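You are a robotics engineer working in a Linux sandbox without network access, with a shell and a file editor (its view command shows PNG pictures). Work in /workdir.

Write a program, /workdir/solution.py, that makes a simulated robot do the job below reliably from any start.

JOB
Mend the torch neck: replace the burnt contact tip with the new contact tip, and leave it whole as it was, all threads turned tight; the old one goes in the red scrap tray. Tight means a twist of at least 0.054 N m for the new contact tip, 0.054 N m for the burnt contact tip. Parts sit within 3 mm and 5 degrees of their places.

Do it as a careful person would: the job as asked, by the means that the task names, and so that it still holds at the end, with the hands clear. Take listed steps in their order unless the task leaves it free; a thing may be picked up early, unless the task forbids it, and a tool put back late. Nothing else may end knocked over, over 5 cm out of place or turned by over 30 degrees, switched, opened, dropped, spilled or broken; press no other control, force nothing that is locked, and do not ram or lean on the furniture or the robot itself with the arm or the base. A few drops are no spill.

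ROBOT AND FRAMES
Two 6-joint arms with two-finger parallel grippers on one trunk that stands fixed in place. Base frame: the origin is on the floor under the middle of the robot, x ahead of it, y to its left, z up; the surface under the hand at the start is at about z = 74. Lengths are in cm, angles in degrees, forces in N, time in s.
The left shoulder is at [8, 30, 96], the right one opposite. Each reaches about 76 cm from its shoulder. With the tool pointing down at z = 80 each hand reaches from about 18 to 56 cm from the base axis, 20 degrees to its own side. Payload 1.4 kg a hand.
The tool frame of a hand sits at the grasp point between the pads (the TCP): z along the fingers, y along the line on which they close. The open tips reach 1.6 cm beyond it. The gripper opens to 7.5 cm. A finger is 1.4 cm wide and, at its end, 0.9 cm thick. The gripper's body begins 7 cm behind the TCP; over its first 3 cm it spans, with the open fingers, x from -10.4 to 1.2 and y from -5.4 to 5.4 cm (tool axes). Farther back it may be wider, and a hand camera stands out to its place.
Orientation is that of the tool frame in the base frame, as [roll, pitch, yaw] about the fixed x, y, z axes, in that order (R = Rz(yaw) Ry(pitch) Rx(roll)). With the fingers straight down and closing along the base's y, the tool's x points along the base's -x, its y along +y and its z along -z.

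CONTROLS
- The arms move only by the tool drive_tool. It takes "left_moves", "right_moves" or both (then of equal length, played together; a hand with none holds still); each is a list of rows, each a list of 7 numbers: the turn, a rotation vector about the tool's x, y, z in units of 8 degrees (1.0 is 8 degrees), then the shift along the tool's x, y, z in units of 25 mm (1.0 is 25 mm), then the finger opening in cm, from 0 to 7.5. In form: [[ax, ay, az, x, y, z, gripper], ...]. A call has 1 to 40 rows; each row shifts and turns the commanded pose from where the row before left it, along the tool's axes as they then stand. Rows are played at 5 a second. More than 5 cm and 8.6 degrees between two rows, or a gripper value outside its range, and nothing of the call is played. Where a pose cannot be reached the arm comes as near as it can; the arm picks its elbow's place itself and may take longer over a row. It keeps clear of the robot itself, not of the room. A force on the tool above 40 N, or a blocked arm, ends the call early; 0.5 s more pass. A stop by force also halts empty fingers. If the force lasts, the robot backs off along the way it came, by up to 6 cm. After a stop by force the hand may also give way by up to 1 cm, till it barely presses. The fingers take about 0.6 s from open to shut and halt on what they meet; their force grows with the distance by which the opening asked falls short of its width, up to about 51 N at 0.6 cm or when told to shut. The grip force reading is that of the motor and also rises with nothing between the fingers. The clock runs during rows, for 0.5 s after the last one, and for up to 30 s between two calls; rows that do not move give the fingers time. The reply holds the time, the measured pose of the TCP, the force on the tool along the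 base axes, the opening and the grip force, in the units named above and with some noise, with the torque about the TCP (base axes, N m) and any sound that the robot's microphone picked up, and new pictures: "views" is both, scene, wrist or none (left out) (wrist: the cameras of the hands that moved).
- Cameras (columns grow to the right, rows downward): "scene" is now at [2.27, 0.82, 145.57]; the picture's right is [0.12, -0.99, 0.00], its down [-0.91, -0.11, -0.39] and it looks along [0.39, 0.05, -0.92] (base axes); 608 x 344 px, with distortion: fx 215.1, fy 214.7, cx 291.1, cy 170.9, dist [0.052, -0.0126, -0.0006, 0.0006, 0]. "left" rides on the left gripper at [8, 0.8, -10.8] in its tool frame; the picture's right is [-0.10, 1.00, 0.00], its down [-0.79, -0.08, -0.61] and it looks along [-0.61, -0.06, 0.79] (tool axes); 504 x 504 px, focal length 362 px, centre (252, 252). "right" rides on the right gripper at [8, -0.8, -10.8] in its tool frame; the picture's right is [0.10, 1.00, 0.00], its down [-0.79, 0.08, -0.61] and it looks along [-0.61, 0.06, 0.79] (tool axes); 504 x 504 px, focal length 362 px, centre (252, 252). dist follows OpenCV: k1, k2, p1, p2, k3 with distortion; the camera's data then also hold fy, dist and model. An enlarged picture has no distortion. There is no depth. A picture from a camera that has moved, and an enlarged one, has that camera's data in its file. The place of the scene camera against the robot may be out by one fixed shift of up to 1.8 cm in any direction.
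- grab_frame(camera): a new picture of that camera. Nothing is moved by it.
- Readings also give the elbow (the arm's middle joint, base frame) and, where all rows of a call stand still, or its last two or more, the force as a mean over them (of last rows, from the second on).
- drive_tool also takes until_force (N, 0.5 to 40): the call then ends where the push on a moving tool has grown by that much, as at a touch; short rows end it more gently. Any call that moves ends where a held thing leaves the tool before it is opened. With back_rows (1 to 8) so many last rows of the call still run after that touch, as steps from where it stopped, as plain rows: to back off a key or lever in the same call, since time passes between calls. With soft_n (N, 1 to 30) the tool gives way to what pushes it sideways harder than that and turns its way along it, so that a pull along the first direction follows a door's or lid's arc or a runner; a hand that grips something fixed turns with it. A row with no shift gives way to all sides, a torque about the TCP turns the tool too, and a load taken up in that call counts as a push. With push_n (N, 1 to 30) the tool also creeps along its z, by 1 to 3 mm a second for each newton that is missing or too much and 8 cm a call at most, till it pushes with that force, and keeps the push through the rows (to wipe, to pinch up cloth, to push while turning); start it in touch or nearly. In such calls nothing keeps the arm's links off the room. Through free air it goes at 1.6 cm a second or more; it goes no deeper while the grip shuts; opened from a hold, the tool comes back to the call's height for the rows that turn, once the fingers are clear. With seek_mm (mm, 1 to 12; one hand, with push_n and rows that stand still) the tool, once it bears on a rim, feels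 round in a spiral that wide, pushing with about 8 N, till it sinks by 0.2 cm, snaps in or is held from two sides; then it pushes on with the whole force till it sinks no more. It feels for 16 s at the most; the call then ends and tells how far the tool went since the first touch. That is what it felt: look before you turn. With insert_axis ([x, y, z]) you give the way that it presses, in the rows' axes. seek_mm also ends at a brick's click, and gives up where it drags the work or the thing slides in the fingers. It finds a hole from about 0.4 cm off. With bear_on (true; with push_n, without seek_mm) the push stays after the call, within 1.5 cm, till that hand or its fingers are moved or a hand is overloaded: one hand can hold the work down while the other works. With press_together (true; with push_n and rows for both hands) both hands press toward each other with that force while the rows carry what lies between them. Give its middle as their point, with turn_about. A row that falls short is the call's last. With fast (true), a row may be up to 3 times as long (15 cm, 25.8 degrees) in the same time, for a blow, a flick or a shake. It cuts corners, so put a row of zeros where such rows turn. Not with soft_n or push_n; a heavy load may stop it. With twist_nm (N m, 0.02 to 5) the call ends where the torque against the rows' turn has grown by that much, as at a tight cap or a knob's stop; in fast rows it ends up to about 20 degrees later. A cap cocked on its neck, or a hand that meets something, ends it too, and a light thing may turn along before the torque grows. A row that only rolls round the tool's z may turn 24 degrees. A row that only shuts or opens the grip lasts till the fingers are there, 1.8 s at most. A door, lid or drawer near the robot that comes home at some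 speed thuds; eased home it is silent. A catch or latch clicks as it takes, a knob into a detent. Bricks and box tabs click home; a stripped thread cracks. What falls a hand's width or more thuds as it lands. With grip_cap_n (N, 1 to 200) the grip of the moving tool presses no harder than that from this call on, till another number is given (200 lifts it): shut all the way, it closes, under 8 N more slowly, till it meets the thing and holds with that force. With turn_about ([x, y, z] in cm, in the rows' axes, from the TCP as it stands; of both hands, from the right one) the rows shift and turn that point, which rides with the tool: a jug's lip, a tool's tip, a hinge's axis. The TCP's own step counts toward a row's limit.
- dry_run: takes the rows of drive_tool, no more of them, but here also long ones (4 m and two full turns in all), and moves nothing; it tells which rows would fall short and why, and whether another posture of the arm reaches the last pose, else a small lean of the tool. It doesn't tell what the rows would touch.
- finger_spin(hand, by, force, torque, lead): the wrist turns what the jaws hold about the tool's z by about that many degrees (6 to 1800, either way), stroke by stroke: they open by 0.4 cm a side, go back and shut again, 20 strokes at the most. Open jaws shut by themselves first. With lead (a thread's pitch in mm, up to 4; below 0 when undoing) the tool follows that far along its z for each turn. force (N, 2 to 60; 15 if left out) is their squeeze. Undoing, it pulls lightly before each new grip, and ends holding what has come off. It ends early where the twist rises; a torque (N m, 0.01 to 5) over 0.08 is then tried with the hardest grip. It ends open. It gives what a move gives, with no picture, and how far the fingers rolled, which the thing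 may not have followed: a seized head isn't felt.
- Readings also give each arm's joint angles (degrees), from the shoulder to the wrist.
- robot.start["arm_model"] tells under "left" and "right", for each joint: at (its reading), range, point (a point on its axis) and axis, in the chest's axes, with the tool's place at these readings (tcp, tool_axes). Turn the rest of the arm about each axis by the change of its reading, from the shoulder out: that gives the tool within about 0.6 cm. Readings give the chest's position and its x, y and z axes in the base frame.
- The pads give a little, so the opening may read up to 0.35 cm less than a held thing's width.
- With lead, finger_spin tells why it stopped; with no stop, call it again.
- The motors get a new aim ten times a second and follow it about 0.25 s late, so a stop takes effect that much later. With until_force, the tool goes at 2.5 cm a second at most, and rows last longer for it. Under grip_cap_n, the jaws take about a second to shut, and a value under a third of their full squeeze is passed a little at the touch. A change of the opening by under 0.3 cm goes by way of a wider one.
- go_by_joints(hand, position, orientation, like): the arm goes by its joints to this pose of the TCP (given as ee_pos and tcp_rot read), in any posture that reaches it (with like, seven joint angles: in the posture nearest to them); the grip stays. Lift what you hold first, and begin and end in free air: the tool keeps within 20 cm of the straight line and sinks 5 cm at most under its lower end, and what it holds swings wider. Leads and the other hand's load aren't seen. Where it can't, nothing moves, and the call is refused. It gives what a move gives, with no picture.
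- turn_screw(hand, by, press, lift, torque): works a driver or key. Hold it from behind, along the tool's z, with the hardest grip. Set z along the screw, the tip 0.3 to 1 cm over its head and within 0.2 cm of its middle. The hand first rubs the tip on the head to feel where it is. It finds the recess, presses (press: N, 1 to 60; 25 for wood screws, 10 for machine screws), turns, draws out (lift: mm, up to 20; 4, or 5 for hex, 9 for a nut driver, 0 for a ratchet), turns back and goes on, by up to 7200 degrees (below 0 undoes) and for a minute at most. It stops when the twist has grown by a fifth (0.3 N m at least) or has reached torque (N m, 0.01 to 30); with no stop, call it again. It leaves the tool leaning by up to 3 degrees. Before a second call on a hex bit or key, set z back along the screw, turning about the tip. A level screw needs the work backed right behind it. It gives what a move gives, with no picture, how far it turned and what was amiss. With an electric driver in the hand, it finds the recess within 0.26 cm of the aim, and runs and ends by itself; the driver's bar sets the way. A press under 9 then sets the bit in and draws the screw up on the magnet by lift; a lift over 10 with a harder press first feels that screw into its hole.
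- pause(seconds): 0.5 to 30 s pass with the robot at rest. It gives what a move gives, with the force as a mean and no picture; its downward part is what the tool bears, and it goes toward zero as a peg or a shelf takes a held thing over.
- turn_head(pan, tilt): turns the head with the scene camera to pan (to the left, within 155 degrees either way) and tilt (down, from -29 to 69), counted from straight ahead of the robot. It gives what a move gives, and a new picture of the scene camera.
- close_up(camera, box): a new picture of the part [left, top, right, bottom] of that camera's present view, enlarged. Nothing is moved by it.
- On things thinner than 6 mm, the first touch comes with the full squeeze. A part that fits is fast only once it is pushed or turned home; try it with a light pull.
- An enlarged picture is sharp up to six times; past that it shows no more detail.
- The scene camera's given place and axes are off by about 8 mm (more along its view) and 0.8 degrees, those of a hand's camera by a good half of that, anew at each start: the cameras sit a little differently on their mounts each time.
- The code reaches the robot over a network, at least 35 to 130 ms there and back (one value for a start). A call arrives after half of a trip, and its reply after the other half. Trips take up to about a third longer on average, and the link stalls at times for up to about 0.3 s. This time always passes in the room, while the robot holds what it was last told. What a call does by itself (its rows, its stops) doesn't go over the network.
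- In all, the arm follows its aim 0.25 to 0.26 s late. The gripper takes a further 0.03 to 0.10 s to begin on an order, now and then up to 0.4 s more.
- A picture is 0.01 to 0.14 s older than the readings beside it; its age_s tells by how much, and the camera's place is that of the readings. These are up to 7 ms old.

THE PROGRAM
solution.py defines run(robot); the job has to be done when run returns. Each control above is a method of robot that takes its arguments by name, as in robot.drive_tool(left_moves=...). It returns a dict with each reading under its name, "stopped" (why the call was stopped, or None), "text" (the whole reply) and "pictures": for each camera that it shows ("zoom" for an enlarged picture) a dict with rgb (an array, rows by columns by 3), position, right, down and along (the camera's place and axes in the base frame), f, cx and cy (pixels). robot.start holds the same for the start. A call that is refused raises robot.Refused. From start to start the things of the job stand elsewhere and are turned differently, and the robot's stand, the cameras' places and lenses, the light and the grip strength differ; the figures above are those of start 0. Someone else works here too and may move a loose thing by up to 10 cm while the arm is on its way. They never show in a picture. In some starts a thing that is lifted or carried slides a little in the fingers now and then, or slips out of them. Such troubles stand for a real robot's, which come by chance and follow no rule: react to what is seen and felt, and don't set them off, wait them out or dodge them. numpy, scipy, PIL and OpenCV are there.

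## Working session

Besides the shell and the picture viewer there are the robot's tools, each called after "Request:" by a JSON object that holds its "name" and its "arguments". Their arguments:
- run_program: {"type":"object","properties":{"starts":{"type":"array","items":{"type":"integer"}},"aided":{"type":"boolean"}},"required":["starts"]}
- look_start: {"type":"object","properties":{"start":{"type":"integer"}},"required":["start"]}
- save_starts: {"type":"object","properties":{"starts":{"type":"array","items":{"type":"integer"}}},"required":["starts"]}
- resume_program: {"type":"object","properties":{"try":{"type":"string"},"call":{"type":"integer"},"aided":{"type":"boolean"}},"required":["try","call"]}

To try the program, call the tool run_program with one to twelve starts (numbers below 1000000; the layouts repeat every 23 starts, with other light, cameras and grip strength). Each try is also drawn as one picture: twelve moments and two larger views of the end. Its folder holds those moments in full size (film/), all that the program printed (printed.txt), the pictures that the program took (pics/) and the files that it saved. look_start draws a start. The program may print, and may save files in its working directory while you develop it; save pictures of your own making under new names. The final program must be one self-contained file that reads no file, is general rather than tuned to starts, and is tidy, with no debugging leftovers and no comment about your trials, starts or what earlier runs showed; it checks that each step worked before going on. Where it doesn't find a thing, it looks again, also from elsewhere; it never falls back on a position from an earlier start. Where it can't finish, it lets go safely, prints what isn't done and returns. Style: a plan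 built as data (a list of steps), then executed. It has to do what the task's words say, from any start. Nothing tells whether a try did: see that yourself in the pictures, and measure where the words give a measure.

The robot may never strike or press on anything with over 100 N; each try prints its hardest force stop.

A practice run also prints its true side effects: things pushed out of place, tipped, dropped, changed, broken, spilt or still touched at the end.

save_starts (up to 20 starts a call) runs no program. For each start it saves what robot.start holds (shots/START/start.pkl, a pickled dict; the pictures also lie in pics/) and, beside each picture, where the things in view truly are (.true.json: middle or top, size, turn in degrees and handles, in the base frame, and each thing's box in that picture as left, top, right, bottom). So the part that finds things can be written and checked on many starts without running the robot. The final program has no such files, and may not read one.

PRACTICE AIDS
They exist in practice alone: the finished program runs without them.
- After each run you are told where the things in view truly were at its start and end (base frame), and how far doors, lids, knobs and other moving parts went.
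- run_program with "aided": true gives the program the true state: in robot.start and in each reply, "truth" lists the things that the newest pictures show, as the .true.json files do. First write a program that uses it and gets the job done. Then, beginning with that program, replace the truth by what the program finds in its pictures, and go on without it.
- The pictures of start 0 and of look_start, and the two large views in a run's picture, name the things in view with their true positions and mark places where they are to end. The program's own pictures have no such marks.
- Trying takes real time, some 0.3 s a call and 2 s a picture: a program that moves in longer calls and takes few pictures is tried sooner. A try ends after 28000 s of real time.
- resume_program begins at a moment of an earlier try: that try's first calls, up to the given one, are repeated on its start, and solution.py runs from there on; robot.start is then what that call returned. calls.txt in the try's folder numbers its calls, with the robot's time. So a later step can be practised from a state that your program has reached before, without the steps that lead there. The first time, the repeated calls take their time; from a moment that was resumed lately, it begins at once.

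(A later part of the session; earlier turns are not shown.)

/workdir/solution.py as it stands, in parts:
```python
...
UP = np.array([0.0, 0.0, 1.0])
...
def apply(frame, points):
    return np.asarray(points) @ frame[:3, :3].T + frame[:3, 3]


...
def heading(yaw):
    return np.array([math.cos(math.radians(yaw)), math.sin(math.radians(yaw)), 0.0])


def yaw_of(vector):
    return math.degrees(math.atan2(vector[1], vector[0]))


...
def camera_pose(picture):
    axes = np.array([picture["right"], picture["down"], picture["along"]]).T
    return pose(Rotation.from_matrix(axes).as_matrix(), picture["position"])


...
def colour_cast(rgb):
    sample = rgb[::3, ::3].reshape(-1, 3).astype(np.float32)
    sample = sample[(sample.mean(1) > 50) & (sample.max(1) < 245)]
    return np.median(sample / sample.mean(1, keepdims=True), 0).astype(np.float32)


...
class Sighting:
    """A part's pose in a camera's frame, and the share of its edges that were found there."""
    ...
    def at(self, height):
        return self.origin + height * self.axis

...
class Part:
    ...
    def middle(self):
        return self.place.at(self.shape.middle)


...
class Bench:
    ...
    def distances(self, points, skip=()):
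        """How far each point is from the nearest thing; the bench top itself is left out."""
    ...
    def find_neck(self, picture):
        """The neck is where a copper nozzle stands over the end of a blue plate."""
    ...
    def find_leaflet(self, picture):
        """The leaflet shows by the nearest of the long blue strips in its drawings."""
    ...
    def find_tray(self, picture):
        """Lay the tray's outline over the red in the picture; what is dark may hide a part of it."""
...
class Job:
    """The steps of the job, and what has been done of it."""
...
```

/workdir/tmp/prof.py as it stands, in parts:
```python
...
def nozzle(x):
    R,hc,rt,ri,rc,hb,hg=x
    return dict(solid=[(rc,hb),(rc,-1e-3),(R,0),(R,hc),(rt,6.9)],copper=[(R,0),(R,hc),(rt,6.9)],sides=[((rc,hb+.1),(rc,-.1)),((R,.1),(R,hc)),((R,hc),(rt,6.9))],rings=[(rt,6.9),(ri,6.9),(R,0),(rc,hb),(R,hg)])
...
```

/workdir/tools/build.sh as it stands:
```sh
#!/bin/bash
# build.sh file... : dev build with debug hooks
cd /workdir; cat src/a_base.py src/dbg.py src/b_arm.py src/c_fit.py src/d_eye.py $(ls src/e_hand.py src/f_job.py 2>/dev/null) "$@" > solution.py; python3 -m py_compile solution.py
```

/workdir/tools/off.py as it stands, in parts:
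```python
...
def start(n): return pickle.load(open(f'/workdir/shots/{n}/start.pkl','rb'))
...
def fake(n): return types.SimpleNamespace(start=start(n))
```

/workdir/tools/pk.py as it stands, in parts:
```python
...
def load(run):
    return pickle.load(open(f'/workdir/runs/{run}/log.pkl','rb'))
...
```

View /workdir/tmp/m.png

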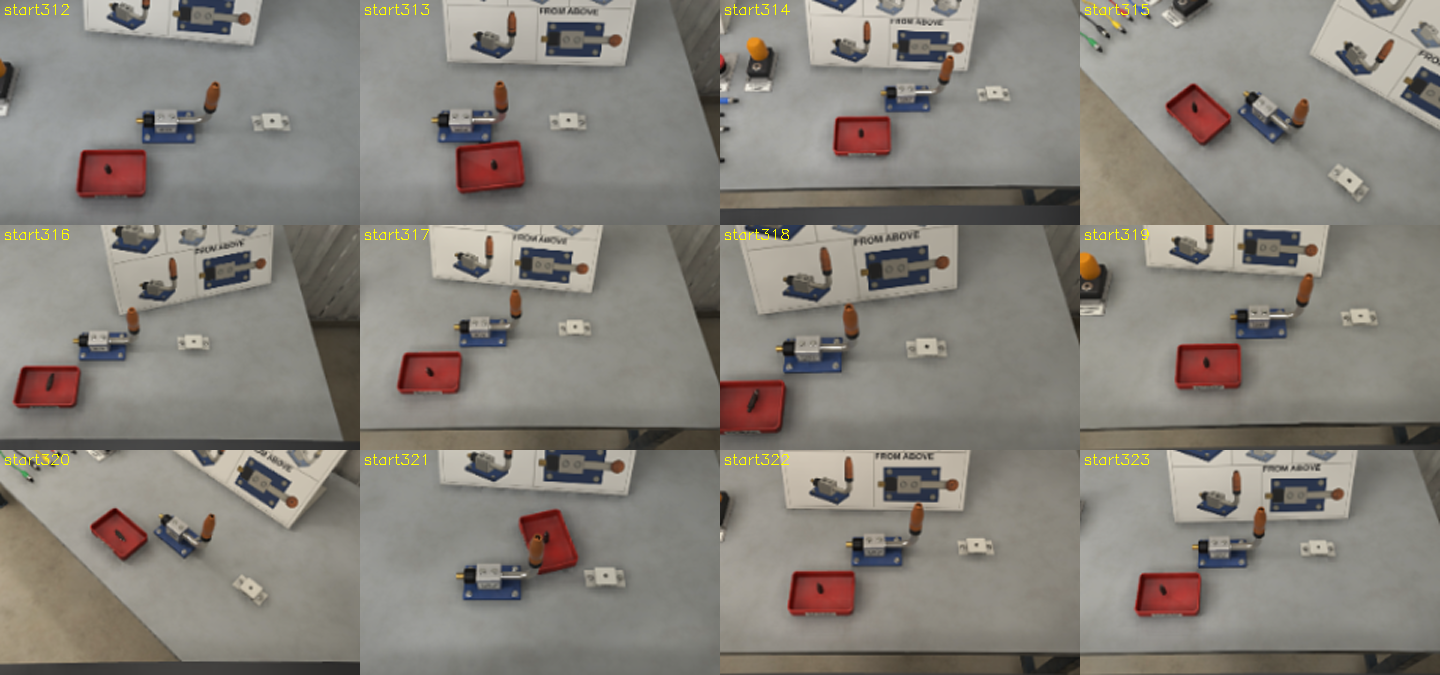

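Request:
{"name": "run_program", "arguments": {"starts": [324,325,326,327,328,329,330,331,332,333,334,335]}}

```text
start 324: the program ran to its end; ended at 802 s after 407 calls; force stops 0; side effects: none; picture: runs/059_start324/film.png
truly, at the start (base frame, cm): gas nozzle middle [44.9, 7.0, 87.9], turned -90.0 degrees; red scrap tray top [34.4, 26.0, 74.4], turned 90.0 degrees; red scrap tray middle [34.4, 26.0, 75.4], turned -90.0 degrees; leaflet middle [71.8, 17.6, 87.3], turned -71.0 degrees
truly, at the end (base frame, cm): new contact tip middle [44.9, 7.0, 88.9], turned 38.0 degrees; gas nozzle middle [44.9, 7.0, 87.9], turned -90.0 degrees; red scrap tray top [34.4, 26.0, 74.4], turned 90.0 degrees; red scrap tray middle [34.4, 26.0, 75.4], turned -90.0 degrees; yellow plug middle [37.0, 60.5, 74.7], turned 0.0 degrees; blue plug middle [44.8, 60.1, 74.7], turned 0.0 degrees
Done: the new tip is tight, the nozzle is on, and the burnt tip is in the scrap tray.

start 325: the program ran to its end; ended at 849 s after 422 calls; force stops 0; side effects: none; picture: runs/059_start325/film.png
truly, at the start (base frame, cm): gas nozzle middle [44.9, 7.0, 87.9], turned -90.0 degrees; red scrap tray top [36.6, 4.9, 74.4], turned 49.0 degrees; red scrap tray middle [36.6, 4.9, 75.4], turned -131.0 degrees
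truly, at the end (base frame, cm): new contact tip middle [44.9, 7.0, 88.9], turned -70.0 degrees; gas nozzle middle [44.9, 7.0, 87.9], turned -88.0 degrees; burnt contact tip middle [37.1, 4.6, 76.5], turned -97.0 degrees; red scrap tray top [36.6, 4.9, 74.4], turned 49.0 degrees; green plug middle [29.2, 59.7, 74.7], turned 0.0 degrees; yellow plug middle [37.0, 60.5, 74.7], turned 0.0 degrees; black plug middle [33.1, 62.1, 74.7], turned 0.0 degrees; blue plug middle [44.8, 60.1, 74.7], turned 0.0 degrees; red scrap tray middle [36.6, 4.9, 75.4], turned -131.0 degrees
Trouble: the scrap tray has moved
Done: the new tip is tight, the nozzle is on, and the burnt tip is in the scrap tray.

start 326: the program ran to its end; ended at 864 s after 423 calls; force stops 0; side effects: none; picture: runs/059_start326/film.png
truly, at the start (base frame, cm): new contact tip middle [51.0, 7.6, 76.1], turned 132.0 degrees; gas nozzle middle [48.0, 1.3, 87.9], turned -45.0 degrees; red scrap tray top [48.2, -10.9, 74.4], turned 83.0 degrees; leaflet middle [62.7, 32.5, 87.3], turned -35.0 degrees; red scrap tray middle [48.2, -10.9, 75.4], turned -97.0 degrees
truly, at the end (base frame, cm): new contact tip middle [48.0, 1.3, 88.9], turned -115.0 degrees; gas nozzle middle [48.0, 1.4, 87.9], turned -45.0 degrees; burnt contact tip middle [49.0, -11.8, 76.5], turned 0.0 degrees; red scrap tray top [48.2, -10.9, 74.4], turned 83.0 degrees; leaflet middle [62.7, 32.5, 87.3], turned -35.0 degrees; red scrap tray middle [48.2, -10.9, 75.4], turned -97.0 degrees
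Done: the new tip is tight, the nozzle is on, and the burnt tip is in the scrap tray.

start 327: the program ran to its end; ended at 834 s after 426 calls; force stops 0; side effects: none; picture: runs/059_start327/film.png
truly, at the start (base frame, cm): new contact tip middle [29.3, -9.8, 76.1], turned 148.0 degrees; gas nozzle middle [44.9, -3.0, 87.9], turned -90.0 degrees; red scrap tray top [34.4, 16.0, 74.4], turned 90.0 degrees; red scrap tray middle [34.4, 16.0, 75.4], turned -90.0 degrees; yellow plug middle [37.0, 50.5, 74.7], turned 0.0 degrees; blue plug middle [44.8, 50.1, 74.7], turned 0.0 degrees; green plug middle [29.2, 49.7, 74.7], turned 0.0 degrees; red plug middle [40.9, 52.7, 74.7], turned 0.0 degrees; black plug middle [33.1, 52.1, 74.7], turned 0.0 degrees; leaflet middle [74.5, -5.0, 87.3], turned -79.0 degrees
truly, at the end (base frame, cm): new contact tip middle [44.9, -3.0, 88.9], turned -165.0 degrees; gas nozzle middle [44.9, -3.0, 87.9], turned -147.0 degrees; burnt contact tip middle [34.7, 17.1, 76.5], turned -21.0 degrees; red scrap tray top [34.4, 16.0, 74.4], turned 90.0 degrees; green plug middle [29.2, 49.7, 74.7], turned 0.0 degrees; black plug middle [33.1, 52.1, 74.7], turned 0.0 degrees; yellow plug middle [37.0, 50.5, 74.7], turned 0.0 degrees; red plug middle [40.9, 52.7, 74.7], turned 0.0 degrees; blue plug middle [44.8, 50.1, 74.7], turned 0.0 degrees; red scrap tray middle [34.4, 16.0, 75.4], turned -90.0 degrees
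Done: the new tip is tight, the nozzle is on, and the burnt tip is in the scrap tray.

start 328: the program ran to its end; ended at 831 s after 402 calls; force stops 0; side effects: none; picture: runs/059_start328/film.png
truly, at the start (base frame, cm): new contact tip middle [49.4, -21.4, 76.1], turned 2.0 degrees; gas nozzle middle [44.9, -13.0, 87.9], turned -90.0 degrees; red scrap tray top [34.4, 6.0, 74.4], turned 90.0 degrees; yellow plug middle [37.0, 40.5, 74.7], turned 0.0 degrees; blue plug middle [44.8, 40.1, 74.7], turned 0.0 degrees; red plug middle [40.9, 42.7, 74.7], turned 0.0 degrees; black plug middle [33.1, 42.1, 74.7], turned 0.0 degrees; green plug middle [29.2, 39.7, 74.7], turned 0.0 degrees; red scrap tray middle [34.4, 6.0, 75.4], turned -90.0 degrees; leaflet middle [74.3, -3.8, 87.3], turned -74.0 degrees
truly, at the end (base frame, cm): new contact tip middle [44.9, -13.0, 88.9], turned 75.0 degrees; gas nozzle middle [44.9, -13.0, 87.9], turned -28.0 degrees; burnt contact tip middle [34.8, 6.7, 76.5], turned -6.0 degrees; red scrap tray top [34.4, 6.0, 74.4], turned 90.0 degrees; green plug middle [29.2, 39.7, 74.7], turned 0.0 degrees; black plug middle [33.1, 42.1, 74.7], turned 0.0 degrees; yellow plug middle [37.0, 40.5, 74.7], turned 0.0 degrees; red plug middle [40.9, 42.7, 74.7], turned 0.0 degrees; blue plug middle [44.8, 40.1, 74.7], turned 0.0 degrees; red scrap tray middle [34.4, 6.0, 75.4], turned -90.0 degrees
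Done: the new tip is tight, the nozzle is on, and the burnt tip is in the scrap tray.

start 329: the program ran to its end; ended at 826 s after 421 calls; force stops 0; side effects: none; picture: runs/059_start329/film.png
truly, at the start (base frame, cm): new contact tip middle [50.1, -2.1, 76.1], turned -72.0 degrees; gas nozzle middle [39.9, -3.0, 87.9], turned -90.0 degrees; red scrap tray top [29.4, 16.0, 74.4], turned 90.0 degrees; red scrap tray middle [29.4, 16.0, 75.4], turned -90.0 degrees; blue plug middle [39.8, 50.1, 74.7], turned 0.0 degrees; leaflet middle [63.2, -3.0, 87.3], turned -89.0 degrees
truly, at the end (base frame, cm): new contact tip middle [39.9, -3.0, 88.9], turned -19.0 degrees; gas nozzle middle [39.9, -3.0, 87.9], turned -84.0 degrees; burnt contact tip middle [29.8, 16.4, 76.5], turned -19.0 degrees; red scrap tray top [29.4, 16.0, 74.4], turned 90.0 degrees; yellow plug middle [32.0, 50.5, 74.7], turned 0.0 degrees; green plug middle [24.2, 49.7, 74.7], turned 0.0 degrees; black plug middle [28.1, 52.1, 74.7], turned 0.0 degrees; red plug middle [35.9, 52.7, 74.7], turned 0.0 degrees; blue plug middle [39.8, 50.1, 74.7], turned 0.0 degrees; red scrap tray middle [29.4, 16.0, 75.4], turned -90.0 degrees
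Done: the new tip is tight, the nozzle is on, and the burnt tip is in the scrap tray.

start 330: the program ran to its end; ended at 888 s after 461 calls; force stops 0; side effects: none; picture: runs/059_start330/film.png
truly, at the start (base frame, cm): gas nozzle middle [39.9, 2.0, 87.9], turned -90.0 degrees; red scrap tray top [29.4, 21.0, 74.4], turned 90.0 degrees; red scrap tray middle [29.4, 21.0, 75.4], turned -90.0 degrees; blue plug middle [39.8, 55.1, 74.7], turned 0.0 degrees; yellow plug middle [32.0, 55.5, 74.7], turned 0.0 degrees; red plug middle [35.9, 57.7, 74.7], turned 0.0 degrees; black plug middle [28.1, 57.1, 74.7], turned 0.0 degrees; leaflet middle [67.0, 3.0, 87.3], turned -71.0 degrees
truly, at the end (base frame, cm): new contact tip middle [39.9, 2.0, 88.9], turned 67.0 degrees; gas nozzle middle [39.9, 2.0, 87.9], turned -84.0 degrees; burnt contact tip middle [30.8, 19.8, 75.0], turned 52.0 degrees; red scrap tray top [29.4, 21.0, 74.4], turned 90.0 degrees; yellow plug middle [32.0, 55.5, 74.7], turned 0.0 degrees; green plug middle [24.2, 54.7, 74.7], turned 0.0 degrees; black plug middle [28.1, 57.1, 74.7], turned 0.0 degrees; blue plug middle [39.8, 55.1, 74.7], turned 0.0 degrees; red scrap tray middle [29.4, 21.0, 75.4], turned -90.0 degrees; red plug middle [35.9, 57.7, 74.7], turned 0.0 degrees
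Done: the new tip is tight, the nozzle is on, and the burnt tip is in the scrap tray.

start 331: the program ran to its end; ended at 821 s after 425 calls; force stops 0; side effects: none; picture: runs/059_start331/film.png
truly, at the start (base frame, cm): new contact tip middle [43.5, -4.9, 76.1], turned 59.0 degrees; gas nozzle middle [44.9, -3.0, 87.9], turned -90.0 degrees; red scrap tray top [34.4, 16.0, 74.4], turned 90.0 degrees; red scrap tray middle [34.4, 16.0, 75.4], turned -90.0 degrees; yellow plug middle [37.0, 50.5, 74.7], turned 0.0 degrees; green plug middle [29.2, 49.7, 74.7], turned 0.0 degrees; red plug middle [40.9, 52.7, 74.7], turned 0.0 degrees; black plug middle [33.1, 52.1, 74.7], turned 0.0 degrees; leaflet middle [73.2, -12.7, 87.3], turned -96.0 degrees
truly, at the end (base frame, cm): new contact tip middle [44.9, -3.0, 88.9], turned 106.0 degrees; gas nozzle middle [44.9, -3.0, 87.9], turned -89.0 degrees; burnt contact tip middle [35.3, 17.3, 76.5], turned -8.0 degrees; red scrap tray top [34.4, 16.0, 74.4], turned 90.0 degrees; green plug middle [29.2, 49.7, 74.7], turned 0.0 degrees; black plug middle [33.1, 52.1, 74.7], turned 0.0 degrees; yellow plug middle [37.0, 50.5, 74.7], turned 0.0 degrees; red plug middle [40.9, 52.7, 74.7], turned 0.0 degrees; blue plug middle [44.8, 50.1, 74.7], turned 0.0 degrees; red scrap tray middle [34.4, 16.0, 75.4], turned -90.0 degrees
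Done: the new tip is tight, the nozzle is on, and the burnt tip is in the scrap tray.

start 332: the program ran to its end; ended at 813 s after 412 calls; force stops 0; side effects: none; picture: runs/059_start332/film.png
truly, at the start (base frame, cm): new contact tip middle [40.4, -13.8, 76.1], turned -81.0 degrees; gas nozzle middle [43.8, -12.7, 87.9], turned -135.0 degrees; red scrap tray top [49.8, 8.2, 74.4], turned 45.0 degrees; leaflet middle [61.4, -24.8, 87.3], turned -119.0 degrees; red scrap tray middle [49.8, 8.2, 75.4], turned -135.0 degrees; green plug middle [69.9, 35.6, 74.7], turned -45.0 degrees; black plug middle [74.4, 34.6, 74.7], turned -45.0 degrees; yellow plug middle [76.0, 30.7, 74.7], turned -45.0 degrees; red plug middle [80.3, 29.5, 74.7], turned -45.0 degrees; blue plug middle [81.2, 24.9, 74.7], turned -45.0 degrees
truly, at the end (base frame, cm): new contact tip middle [47.9, -14.2, 74.6], turned -78.0 degrees; gas nozzle middle [35.4, -11.5, 77.4], turned -56.0 degrees; burnt contact tip middle [49.7, 8.1, 75.0], turned 130.0 degrees; red scrap tray top [49.8, 8.2, 74.4], turned 45.0 degrees; leaflet middle [61.4, -24.8, 87.3], turned -119.0 degrees; red scrap tray middle [49.8, 8.2, 75.4], turned -135.0 degrees
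Trouble: the right arm stopped: stopped in row 9 (right hand): the held thing left the tool; the commanded pose is now the measured one
Trouble: there is no way to grip the new tip where it is
Trouble: there is no way to grip the new tip where it is
Trouble: there is no way to grip the new tip where it is
Trouble: there is no way to grip the new tip where it is
Trouble: there is no way to grip the new tip where it is
Trouble: there is no way to grip the new tip where it is
Trouble: there is no way to grip the new tip where it is
Trouble: there is no way to grip the new tip where it is
Trouble: there is no way to grip the new tip where it is
Not done: start the new tip in its thread; screw the new tip tight; set the nozzle on the neck; push the nozzle home

start 333: the program ran to its end; ended at 1234 s after 620 calls; force stops 0; side effects: none; picture: runs/059_start333/film.png
truly, at the start (base frame, cm): new contact tip middle [29.6, -0.5, 76.1], turned -91.0 degrees; gas nozzle middle [34.9, 7.0, 87.9], turned -90.0 degrees; red scrap tray top [24.4, 26.0, 74.4], turned 90.0 degrees; red scrap tray middle [24.4, 26.0, 75.4], turned -90.0 degrees; leaflet middle [65.6, 14.1, 87.3], turned -92.0 degrees; green plug middle [19.2, 59.7, 74.7], turned 0.0 degrees; black plug middle [23.1, 62.1, 74.7], turned 0.0 degrees
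truly, at the end (base frame, cm): new contact tip middle [34.9, 7.0, 88.9], turned -20.0 degrees; gas nozzle middle [34.9, 7.0, 87.9], turned 106.0 degrees; burnt contact tip middle [23.5, 25.2, 76.5], turned 173.0 degrees; red scrap tray top [24.4, 26.0, 74.4], turned 90.0 degrees; red scrap tray middle [24.4, 26.0, 75.4], turned -90.0 degrees; blue plug middle [34.8, 60.1, 74.7], turned 0.0 degrees; yellow plug middle [27.0, 60.5, 74.7], turned 0.0 degrees; green plug middle [19.2, 59.7, 74.7], turned 0.0 degrees; red plug middle [30.9, 62.7, 74.7], turned 0.0 degrees; black plug middle [23.1, 62.1, 74.7], turned 0.0 degrees
Trouble: the left arm stopped: stopped in row 18 (left hand): the held thing left the tool; the commanded pose is now the measured one
Trouble: there is no way to grip the new tip where it is
Trouble: the left arm stopped: stopped in row 5 (left hand): the held thing left the tool; the commanded pose is now the measured one
Trouble: there is no way to grip the new tip where it is
Trouble: the new tip has to be gripped anew
Trouble: the left arm stopped: stopped in row 14 (left hand): the held thing left the tool; the commanded pose is now the measured one
Trouble: there is no way to grip the nozzle where it is
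Trouble: the nozzle has to be gripped anew
Done: the new tip is tight, the nozzle is on, and the burnt tip is in the scrap tray.

start 334: the program ran to its end; ended at 809 s after 419 calls; force stops 0; side effects: none; picture: runs/059_start334/film.png
truly, at the start (base frame, cm): gas nozzle middle [39.9, -3.0, 87.9], turned -90.0 degrees; red scrap tray top [30.1, -12.9, 74.4], turned -14.0 degrees; red scrap tray middle [30.1, -12.9, 75.4], turned 166.0 degrees; blue plug middle [39.8, 50.1, 74.7], turned 0.0 degrees; yellow plug middle [32.0, 50.5, 74.7], turned 0.0 degrees; red plug middle [35.9, 52.7, 74.7], turned 0.0 degrees; leaflet middle [65.5, -4.0, 87.3], turned -69.0 degrees
truly, at the end (base frame, cm): new contact tip middle [39.9, -3.0, 88.9], turned -35.0 degrees; gas nozzle middle [39.9, -3.0, 87.9], turned -89.0 degrees; red scrap tray top [30.1, -12.9, 74.4], turned -14.0 degrees; yellow plug middle [32.0, 50.5, 74.7], turned 0.0 degrees; green plug middle [24.2, 49.7, 74.7], turned 0.0 degrees; black plug middle [28.1, 52.1, 74.7], turned 0.0 degrees; blue plug middle [39.8, 50.1, 74.7], turned 0.0 degrees; red plug middle [35.9, 52.7, 74.7], turned 0.0 degrees; red scrap tray middle [30.1, -12.9, 75.4], turned 166.0 degrees
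Done: the new tip is tight, the nozzle is on, and the burnt tip is in the scrap tray.

start 335: the program ran to its end; ended at 823 s after 411 calls; force stops 0; side effects: none; picture: runs/059_start335/film.png
truly, at the start (base frame, cm): new contact tip middle [34.3, -21.8, 76.1], turned -3.0 degrees; gas nozzle middle [39.9, -8.0, 87.9], turned -90.0 degrees; red scrap tray top [29.4, 11.0, 74.4], turned 90.0 degrees; blue plug middle [39.8, 45.1, 74.7], turned 0.0 degrees; yellow plug middle [32.0, 45.5, 74.7], turned 0.0 degrees; red plug middle [35.9, 47.7, 74.7], turned 0.0 degrees; black plug middle [28.1, 47.1, 74.7], turned 0.0 degrees; green plug middle [24.2, 44.7, 74.7], turned 0.0 degrees; red scrap tray middle [29.4, 11.0, 75.4], turned -90.0 degrees; leaflet middle [73.9, -1.3, 87.3], turned -97.0 degrees
truly, at the end (base frame, cm): new contact tip middle [39.9, -8.0, 88.9], turned 78.0 degrees; gas nozzle middle [39.8, -8.0, 87.9], turned -91.0 degrees; red scrap tray top [29.4, 11.0, 74.4], turned 90.0 degrees; yellow plug middle [32.0, 45.5, 74.7], turned 0.0 degrees; green plug middle [24.2, 44.7, 74.7], turned 0.0 degrees; black plug middle [28.1, 47.1, 74.7], turned 0.0 degrees; red plug middle [35.9, 47.7, 74.7], turned 0.0 degrees; blue plug middle [39.8, 45.1, 74.7], turned 0.0 degrees; red scrap tray middle [29.4, 11.0, 75.4], turned -90.0 degrees
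Done: the new tip is tight, the nozzle is on, and the burnt tip is in the scrap tray.
```

```bash
cd /workdir; ls runs/059_start332 runs/059_start332/film; ls runs/059_start332/pics | wc -l; ls runs/059_start332/pics | tail -20; sed -n '190,260p' runs/059_start332/calls.txt | cut -c1-140
```

```text
runs/059_start332:
calls.txt
film
film.png
pics
printed.txt
solution.py

runs/059_start332/film:
00_0s.png
01_25s.png
02_70s.png
03_97s.png
04_123s.png
05_182s.png
06_226s.png
07_331s.png
08_415s.png
09_532s.png
10_733s.png
11_813s.png
262
438_right.json
438_right.png
439_zoom.json
439_zoom.png
442_zoom.json
442_zoom.png
444_right.json
444_right.png
446_right.json
446_right.png
447_zoom.json
447_zoom.png
454_zoom.json
454_zoom.png
456_right.json
456_right.png
458_right.json
458_right.png
459_zoom.json
459_zoom.png
190 356.8 s close_up
191 357.9 s go_by_joints
192 359.4 s drive_tool
193 362.8 s drive_tool
194 362.8 s grab_frame
195 370.5 s drive_tool
196 370.5 s close_up
197 374.2 s drive_tool
198 379.3 s drive_tool
199 379.4 s grab_frame
200 379.4 s close_up
201 380.5 s go_by_joints
202 382.8 s drive_tool
203 382.9 s close_up
204 385.7 s drive_tool
205 385.8 s close_up
206 386.9 s go_by_joints
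207 388.2 s drive_tool
208 388.3 s close_up
209 389.6 s drive_tool
210 391.2 s drive_tool
211 393.2 s drive_tool
212 396.1 s drive_tool
213 396.2 s close_up
214 398.8 s drive_tool
215 400.4 s pause
216 401.1 s go_by_joints
217 401.9 s go_by_joints
218 403.4 s drive_tool
219 405.6 s drive_tool
220 409.0 s drive_tool
221 410.8 s drive_tool
222 410.8 s grab_frame
223 415.3 s drive_tool
224 415.4 s close_up
225 416.1 s close_up
226 420.7 s drive_tool
227 420.7 s grab_frame
228 420.8 s close_up
229 422.8 s pause
230 423.6 s go_by_joints
231 427.8 s drive_tool
232 427.8 s close_up
233 432.4 s drive_tool
234 432.5 s grab_frame
235 432.6 s close_up
236 444.2 s drive_tool
237 444.3 s close_up
238 448.1 s drive_tool
239 452.3 s drive_tool
240 452.4 s grab_frame
241 452.6 s close_up
242 453.9 s go_by_joints
243 456.2 s drive_tool
244 456.3 s close_up
245 459.3 s drive_tool
246 459.3 s close_up
247 460.8 s drive_tool
248 462.3 s drive_tool
249 464.3 s drive_tool
250 467.3 s drive_tool
251 467.3 s close_up
252 475.8 s drive_tool
253 475.9 s close_up
254 476.9 s go_by_joints
255 479.0 s drive_tool
256 481.1 s drive_tool
257 481.9 s go_by_joints
258 483.5 s drive_tool
259 486.1 s drive_tool
260 491.1 s drive_tool
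```

View /workdir/runs/059_start332/film.png

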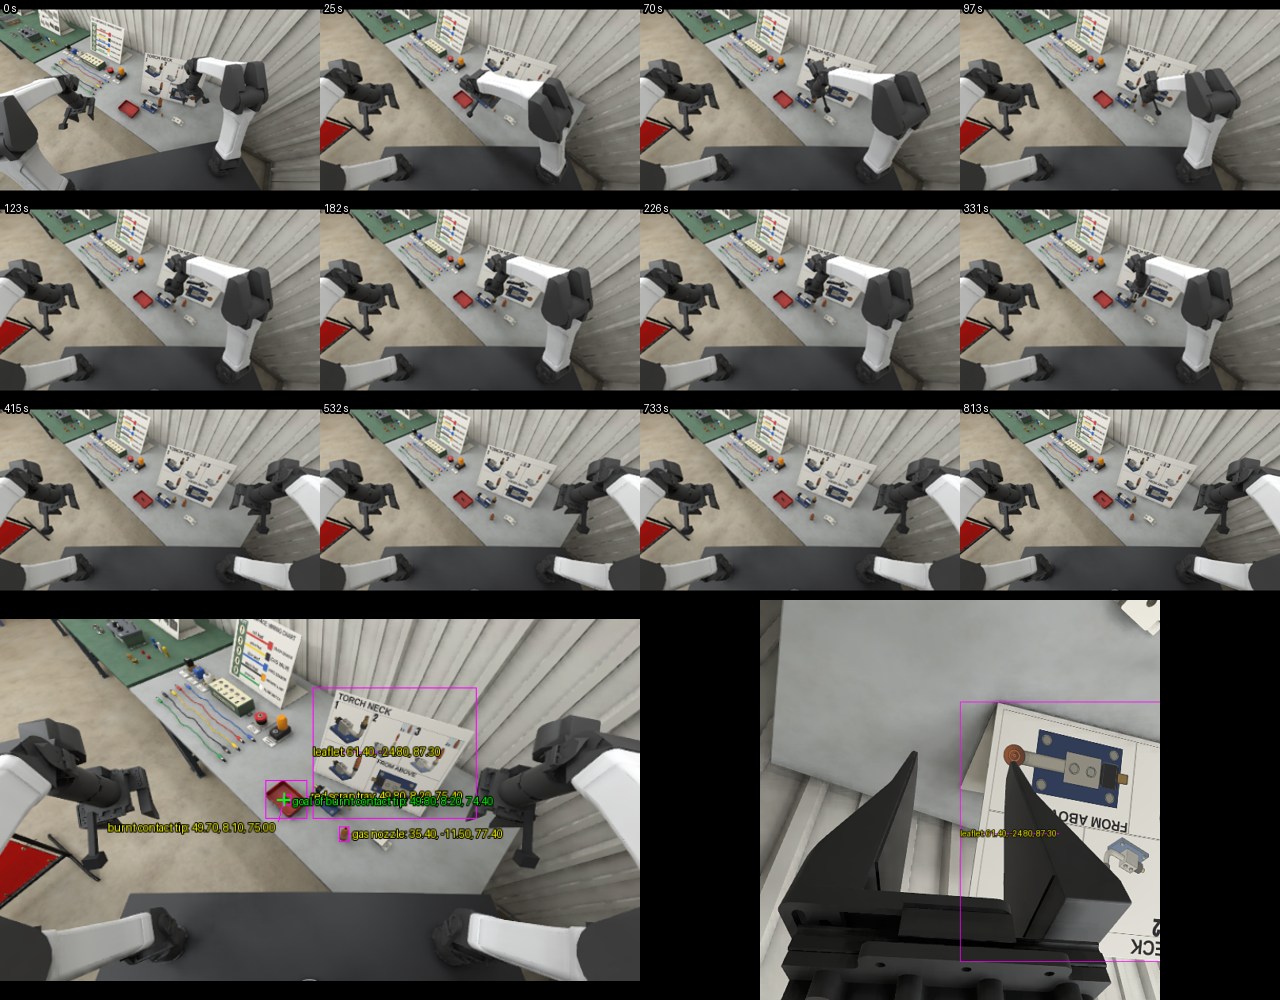

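```bash
cd /workdir; python3 - <<'E'
import cv2,numpy as np
d='runs/059_start332/pics/'
import glob
fs=sorted(glob.glob(d+'*.png'))[-9:]
print(fs)
ims=[cv2.resize(cv2.imread(f),(480,480)) for f in [d+'454_zoom.png',d+'456_right.png',d+'458_right.png']]
cv2.imwrite('tmp/m.png',np.hstack(ims))
E
cat tools/off.py; cat src/z_dev.py; ls shots | head -30
```

```text
['runs/059_start332/pics/439_zoom.png', 'runs/059_start332/pics/442_zoom.png', 'runs/059_start332/pics/444_right.png', 'runs/059_start332/pics/446_right.png', 'runs/059_start332/pics/447_zoom.png', 'runs/059_start332/pics/454_zoom.png', 'runs/059_start332/pics/456_right.png', 'runs/059_start332/pics/458_right.png', 'runs/059_start332/pics/459_zoom.png']
import pickle, json, sys, types
sys.path.insert(0,'/workdir/tools')
def start(n): return pickle.load(open(f'/workdir/shots/{n}/start.pkl','rb'))
def things(n):
    out={}
    import glob
    for f in sorted(glob.glob(f'/workdir/shots/{n}/pics/*.true.json')):
        for t in json.load(open(f))['things']:
            if 'centre' in t: out[t['name']]=t
    return out
def fake(n): return types.SimpleNamespace(start=start(n))


_run = run
def run(robot):
    try: _run(Spy(robot))
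    finally: dump()
0
1
10
11
12
13
14
15
16
17
18
19
2
20
21
22
3
4
5
6
7
8
9
```

View /workdir/tmp/m.png

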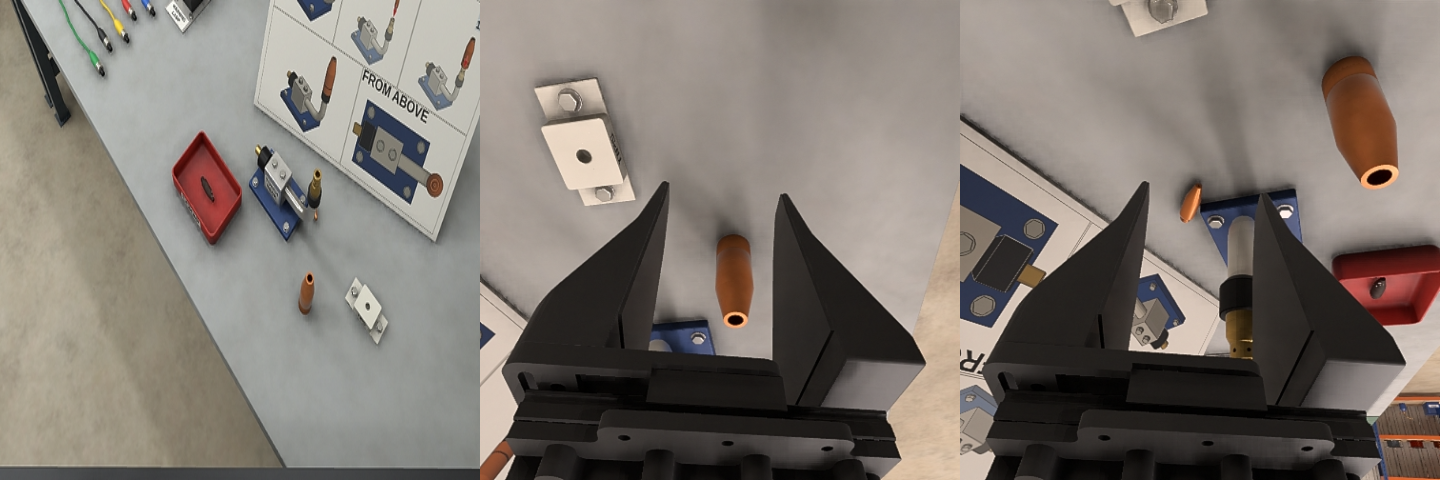

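```bash
cd /workdir; cat tmp/cov6.py; cat runs/059_start332/pics/454_zoom.json; ls runs/059_start332/pics | head -8; nproc; free -g | head -2
```

```text
from cov4 import *
import re
NONE=[(0,1,0,0),(0,1,0,1),(0,1,1,1),(0,2,0,1),(1,0,0,0),(1,1,0,1),(1,1,1,0),(2,0,0,0),(2,1,0,0),(3,1,0,0),(3,1,0,1),(3,1,1,0),(4,0,1,1),(4,1,0,0),(4,1,0,1),(4,1,1,1),(4,2,0,1),(5,0,0,0),(5,1,0,0),(5,1,0,1),(5,2,0,0),(6,0,0,0),(6,0,1,1),(6,1,0,1),(6,1,1,0),(6,1,1,1),(7,0,0,0),(7,0,0,1),(7,0,1,1),(7,1,0,0),(7,1,0,1),(8,0,0,1),(8,0,1,1),(8,1,0,1),(8,1,1,0),(8,1,1,1),(8,2,0,0),(9,0,0,0),(9,1,0,0),(10,1,0,0),(10,1,1,0),(11,0,0,1),(11,0,1,0),(11,0,1,1),(11,1,0,0),(12,0,0,1),(12,0,1,0),(12,1,0,1),(13,0,0,0),(13,0,1,0),(13,0,1,1),(13,1,0,1),(13,1,1,1),(14,0,0,1),(14,0,1,0),(15,0,1,1),(16,0,0,1),(17,0,0,1),(17,0,1,0),(17,1,0,0),(17,1,0,1),(18,0,0,0),(18,0,0,1),(18,1,0,0),(18,1,0,1),(19,0,0,1),(19,1,0,1),(20,0,0,0),(20,1,0,0),(20,1,0,1),(20,2,0,1),(21,0,0,0),(21,0,0,1),(22,0,0,1),(22,1,0,1),(22,2,0,0),(22,2,0,1)]
def two(a):
    J,B,part,loc=mk(a);t=time.time()
    w=J.choose_drag(part)
    if w is None: return a,loc,'none',round(time.time()-t)
    return a,loc,'pinch' if w[2] else 'push',round(time.time()-t),round(angle(w[3],part.place.axis)),round(np.linalg.norm(w[3]))
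if __name__=='__main__':
    R=mp.Pool().map(two,NONE,1)
    print(collections.Counter((r[0][2],r[2]) for r in R),'longest',max(r[3] for r in R))
    print([r[4:] for r in R if r[2]=='push']);print([(r[0],r[1]) for r in R if r[2]=='none'])
{"position": [3.8, 0.0, 146.78], "right": [0.0006, -1.0, 0.0], "down": [-0.8481, -0.0005, -0.5298], "along": [0.5298, 0.0003, -0.8481], "f": 498.1, "cx": 306.6, "cy": 135.1, "age_s": 0.025}000_left.json
000_left.png
000_right.json
000_right.png
000_scene.json
000_scene.png
001_scene.json
001_scene.png
2
               total        used        free      shared  buff/cache   available
Mem:               3           0           3           0           0           3
```

```bash
cd /workdir; cat tmp/cov4.py; grep -n "class Sighting" -A32 src/c_fit.py; ls runs/059_start332/pics | sed -n 8,14p; python3 - <<'E'
import pickle
s=pickle.load(open('/workdir/shots/10/start.pkl','rb'))
print(s['arm_model']['right'])
E
```

```text
import sys;sys.path[:0]=['/workdir/tmp','/workdir/tools','/workdir']
from g1 import *
import multiprocessing as mp, solution as S
def mk(a):
    n,kind,which,k=a;rng=np.random.default_rng([n,kind,which,k]);J,B=mkjob(n)
    B.bare=lambda p:np.full(MAP_CELLS,9.0);S.brink=lambda b:np.zeros(MAP_CELLS)
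    part=B.nozzle if which else B.burnt
    if part is B.nozzle: B.new.place=Sighting(B.neck+2.4*UP,UP)
    r=part.shape.radius
    while True:
        if kind==2:
            c=B.neck*[1,1,0]+heading(rng.uniform(0,360))*8*math.sqrt(rng.uniform())+UP*(74+r);ax=heading(rng.uniform(0,360))
        else:
            frame,cx,hx,hy=(B.tray,0,6.5,4.5) if kind==0 else (B.fixture,8,5.7,3.8)
            side=rng.integers(4);gap=r+rng.uniform(0,1)**2*2.5;t=rng.uniform(-1,1)
            loc=[(cx+hx+gap,t*hy),(cx-hx-gap,t*hy),(cx+t*hx,hy+gap),(cx+t*hx,-hy-gap)][side]
            c=apply(frame,[*loc,r]);ax=heading(yaw_of(frame[:3,0])+(90 if side<2 else 0)+rng.normal(0,12)+180*rng.integers(2))
            if np.linalg.norm((c-B.neck)[:2])>24: continue
        P=Sighting(c-ax*part.shape.middle,ax)
        if B.distances(np.array([P.at(h) for h in np.linspace(0,part.shape.length,8)])).min()>r*.9 and not B.in_tray(c):break
    part.place=P
    return J,B,part,(apply(np.linalg.inv(B.fixture),part.middle())[:2].round(1).tolist(),round(wrapped(yaw_of(P.axis)-yaw_of(B.fixture[:3,0]))))
def one(a):
    J,B,part,loc=mk(a);t=time.time()
    if J.choose_grip(part) is not None: return a,loc,'grip',time.time()-t
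    w=J.choose_drag(part)
    if w is None: return a,loc,'none',time.time()-t
    return a,loc,'ends' if abs(w[1][:3,1]@part.place.axis)>.95 else 'drag',time.time()-t
if __name__=='__main__':
    R=mp.Pool().map(one,[(n,kind,which,k) for n in range(23) for kind in range(3) for which in range(2) for k in range(2)],1)
    for which in range(2):
        for kind in range(3):
            print(['tip','nozzle'][which],['tray','plate','neck'][kind],dict(collections.Counter(r[2] for r in R if r[0][1:3]==(kind,which))))
    print('longest',max(r[3] for r in R));print([(r[0],r[1]) for r in R if r[2]=='none'])
165:class Sighting:
166-    """A part's pose in a camera's frame, and the share of its edges that were found there."""
167-
168-    def __init__(self, origin, axis, quality=0.0):
169-        self.origin, self.axis, self.quality = origin, axis, quality
170-
171-    def moved(self, frame):
172-        return Sighting(apply(frame, self.origin), frame[:3, :3] @ self.axis, self.quality)
173-
174-    def at(self, height):
175-        return self.origin + height * self.axis
176-
177-    def frame(self):
178-        """A frame with its z along the axis and its y as near as can be to the outer frame's y."""
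179-        x = np.cross([0, 1, 0], self.axis)
180-        x = unit(x if np.linalg.norm(x) > 0.1 else np.cross(UP, self.axis))
181-        return pose(np.c_[x, np.cross(self.axis, x), self.axis], self.origin)
182-
183-    def standing(self):
184-        return self.axis[2] > 0.7
185-
186-
187-def fit_edges(shape, picture, image, origin, axis, expected, doubt, hidden, reaches):
188-    """Pull a part's edges onto those of the picture; `doubt` (degrees) ties its axis to the expected one."""
189-    size = np.array(image.shape[1::-1])
190-    quality = 0.0
191-    for reach in reaches:
192-        points, tangents, seen = shape.edges(origin, axis)
193-        pixels = pixel(picture, points)
194-        seen &= (pixels > 4).all(1) & (pixels < size - 5).all(1) & ~hidden(points)
195-        if seen.sum() < 20:
196-            return Sighting(origin, axis, 0.0)
197-        points, tangents, pixels = points[seen], tangents[seen], pixels[seen]
001_scene.png
007_zoom.json
007_zoom.png
009_zoom.json
009_zoom.png
010_zoom.json
010_zoom.png
{'at': [-0.37, 26.67, 0.0, 93.76, 59.28, 89.25, -0.62], 'range': [[-148.0, 173.0], [-88.0, 118.0], [0.0, 0.0], [2.0, 175.0], [-88.0, 88.0], [2.0, 178.0], [-118.0, 118.0]], 'point': [[6.0, -30.0, -4.09], [8.0, -30.01, 0.0], [8.0, -30.01, 0.0], [19.85, -30.09, 23.59], [44.01, -30.24, 16.36], [48.0, -30.27, 8.98], [44.07, -30.2, 5.43]], 'axis': [[0.0, 0.0, 1.0], [0.0065, 1.0, 0.0], [0.0, 0.0, 0.0], [0.0065, 1.0, 0.0], [0.0065, 1.0, 0.0], [-1.0, 0.0065, -0.0052], [0.0053, 0.0131, -0.9999]], 'slides': [False, False, False, False, False, False, False], 'tcp': [39.74, -30.05, -7.69], 'tool_axes': [[-1.0, -0.0044, -0.0053], [-0.0044, 0.9999, 0.013], [0.0053, 0.0131, -0.9999]]}
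```

```bash
cd /workdir; cat tmp/g1.py; bash tools/build.sh src/z_dev.py; cat > tmp/w1.py <<'E'
import sys;sys.path[:0]=['/workdir/tmp','/workdir/tools','/workdir']
import json,time
from off import *
import solution as S
from solution import *
def filepic(f):
    p=json.load(open(f+'.json'));p['rgb']=cv2.imread(f+'.png')[...,::-1].copy()
    return dict(p,camera=camera_pose(p),cast=colour_cast(p['rgb']))
def scene332():
    J=Job(fake(332%23));B=J.bench;d='/workdir/runs/059_start332/pics/'
    p0,p1=filepic(d+'007_zoom'),filepic(d+'454_zoom')
    B.find_neck(p0);B.find_leaflet(p1);B.find_tray(p1);J.picture=p1;J.hand=J.hands[1]
    off=B.neck-[43.8,-12.7,84.4]
    for h in J.hands:h.errors[15:]=off
    ax=heading(102+90)
    B.nozzle.place=Sighting(np.array([35.4,-11.5,74])+off,UP)
    return J,B,off
if __name__=='__main__':
    J,B,off=scene332();print(B.neck,off,yaw_of(B.fixture[:3,0]),B.leaflet)
    for yaw in (12,192,102,282):
        ax=heading(yaw);B.new.place=Sighting(np.array([47.9,-14.2,74.6])+off-2.1*ax,ax)
        print(yaw,apply(np.linalg.inv(B.fixture),B.new.middle()),apply(np.linalg.inv(B.leaflet),B.new.middle()),B.distances(np.array([B.new.place.at(h) for h in (0,1,2,3,4.2)]),[B.new]))
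E
cd tmp; python3 w1.py
```

```text
import sys;sys.path.insert(0,'/workdir/tmp')
from sv import *
from solution import *
import time
TIPS={3:(62.4,7.8),5:(31,-12)}
def mkjob(n):
    J=Job(fake(n));B=J.bench;T=things(n)
    B.neck=np.r_[T['gas nozzle']['centre'][:2],84.4];B.fixture=flat_pose(B.neck,T['gas nozzle']['yaw']+180)
    B.tray=flat_pose(T['red scrap tray']['centre'],T['red scrap tray']['yaw'])
    L=T.get('leaflet',dict(centre=[75.2,1,0],yaw=-84));y=L['yaw']+90
    R=turn(UP*math.radians(y))@turn([0,-math.radians(54),0]);B.leaflet=pose(R,np.r_[L['centre'][:2],74]-9.65*heading(y)+R@[2.8,-8.7,0])
    tip=np.r_[T['new contact tip']['centre'][:2] if 'new contact tip' in T else TIPS[n],74]
    B.new.place=Sighting(tip,UP)
    others=[B.tray[:3,3],tip]
    J.hand=min(J.hands,key=lambda hand:max(hand.reach(B.neck)+12,*map(hand.reach,others)));J.hand.calibrated=True
    return J,B
if __name__=='__main__':
  for n in range(23):
    J,B=mkjob(n);t0=time.time();h=J.hand
    B.nozzle.place=Sighting(B.neck,UP);J.choose_grip(B.nozzle);g0=LOG[-1];B.nozzle.place=None
    t1=time.time()
    hh,yaw,lean=J.choose_grip(B.new);g=LOG[-1];t2=time.time()
    hold=B.new.place.moved(np.linalg.inv(grip_pose(B.new,yaw,lean)));y=np.array(J.yaws_at_neck(hh,B.new,hold))-hh.bearing(B.neck)
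    room=min(hh.room(backed(grip_pose(B.new,yaw,lean),b),3.4,[B.new]) for b in (0,2,4,6,8))
    h.part=B.burnt;h.hold=Sighting(HELD+1.5*np.array([.26,0,.966]),-np.array([.26,0,.966]));h.opening=1.1
    w=h.way_down(B.tray[:3,3]+.4*UP,[15,22,30,38,45,52],8)
    print(n,h.side,'noz',g0['yaw'],g0['lean'],'tip',g['hand'],g['yaw'],g['lean'],g['cost'],'room %.1f'%room,y.round(),'tray',w and (round(w[0]-h.bearing(B.tray[:3,3])),w[1]),'%.1f %.1f'%(t1-t0,t2-t1))
[ 42.2  -13.49  84.4 ] [-1.6  -0.79 -0.  ] 44.78718185424805 [[  0.52   0.48  -0.71  48.64]
 [ -0.28   0.88   0.39 -29.63]
 [  0.81   0.     0.59  76.3 ]
 [  0.     0.     0.     1.  ]]
12 [ 2.11 -4.12  0.6 ] [-6.56 11.94  6.14] [2.21 1.37 0.54 0.64 1.29]
192 [ 1.6  -3.79  0.6 ] [-6.83 11.55  6.51] [1.29 0.75 0.42 1.2  2.21]
102 [ 2.02 -3.7   0.6 ] [-6.81 11.97  6.48] [ 2.49  1.5   0.55 -0.04 -0.6 ]
282 [ 1.69 -4.21  0.6 ] [-6.58 11.51  6.16] [-0.6  -0.15  0.4   1.3   2.49]
```

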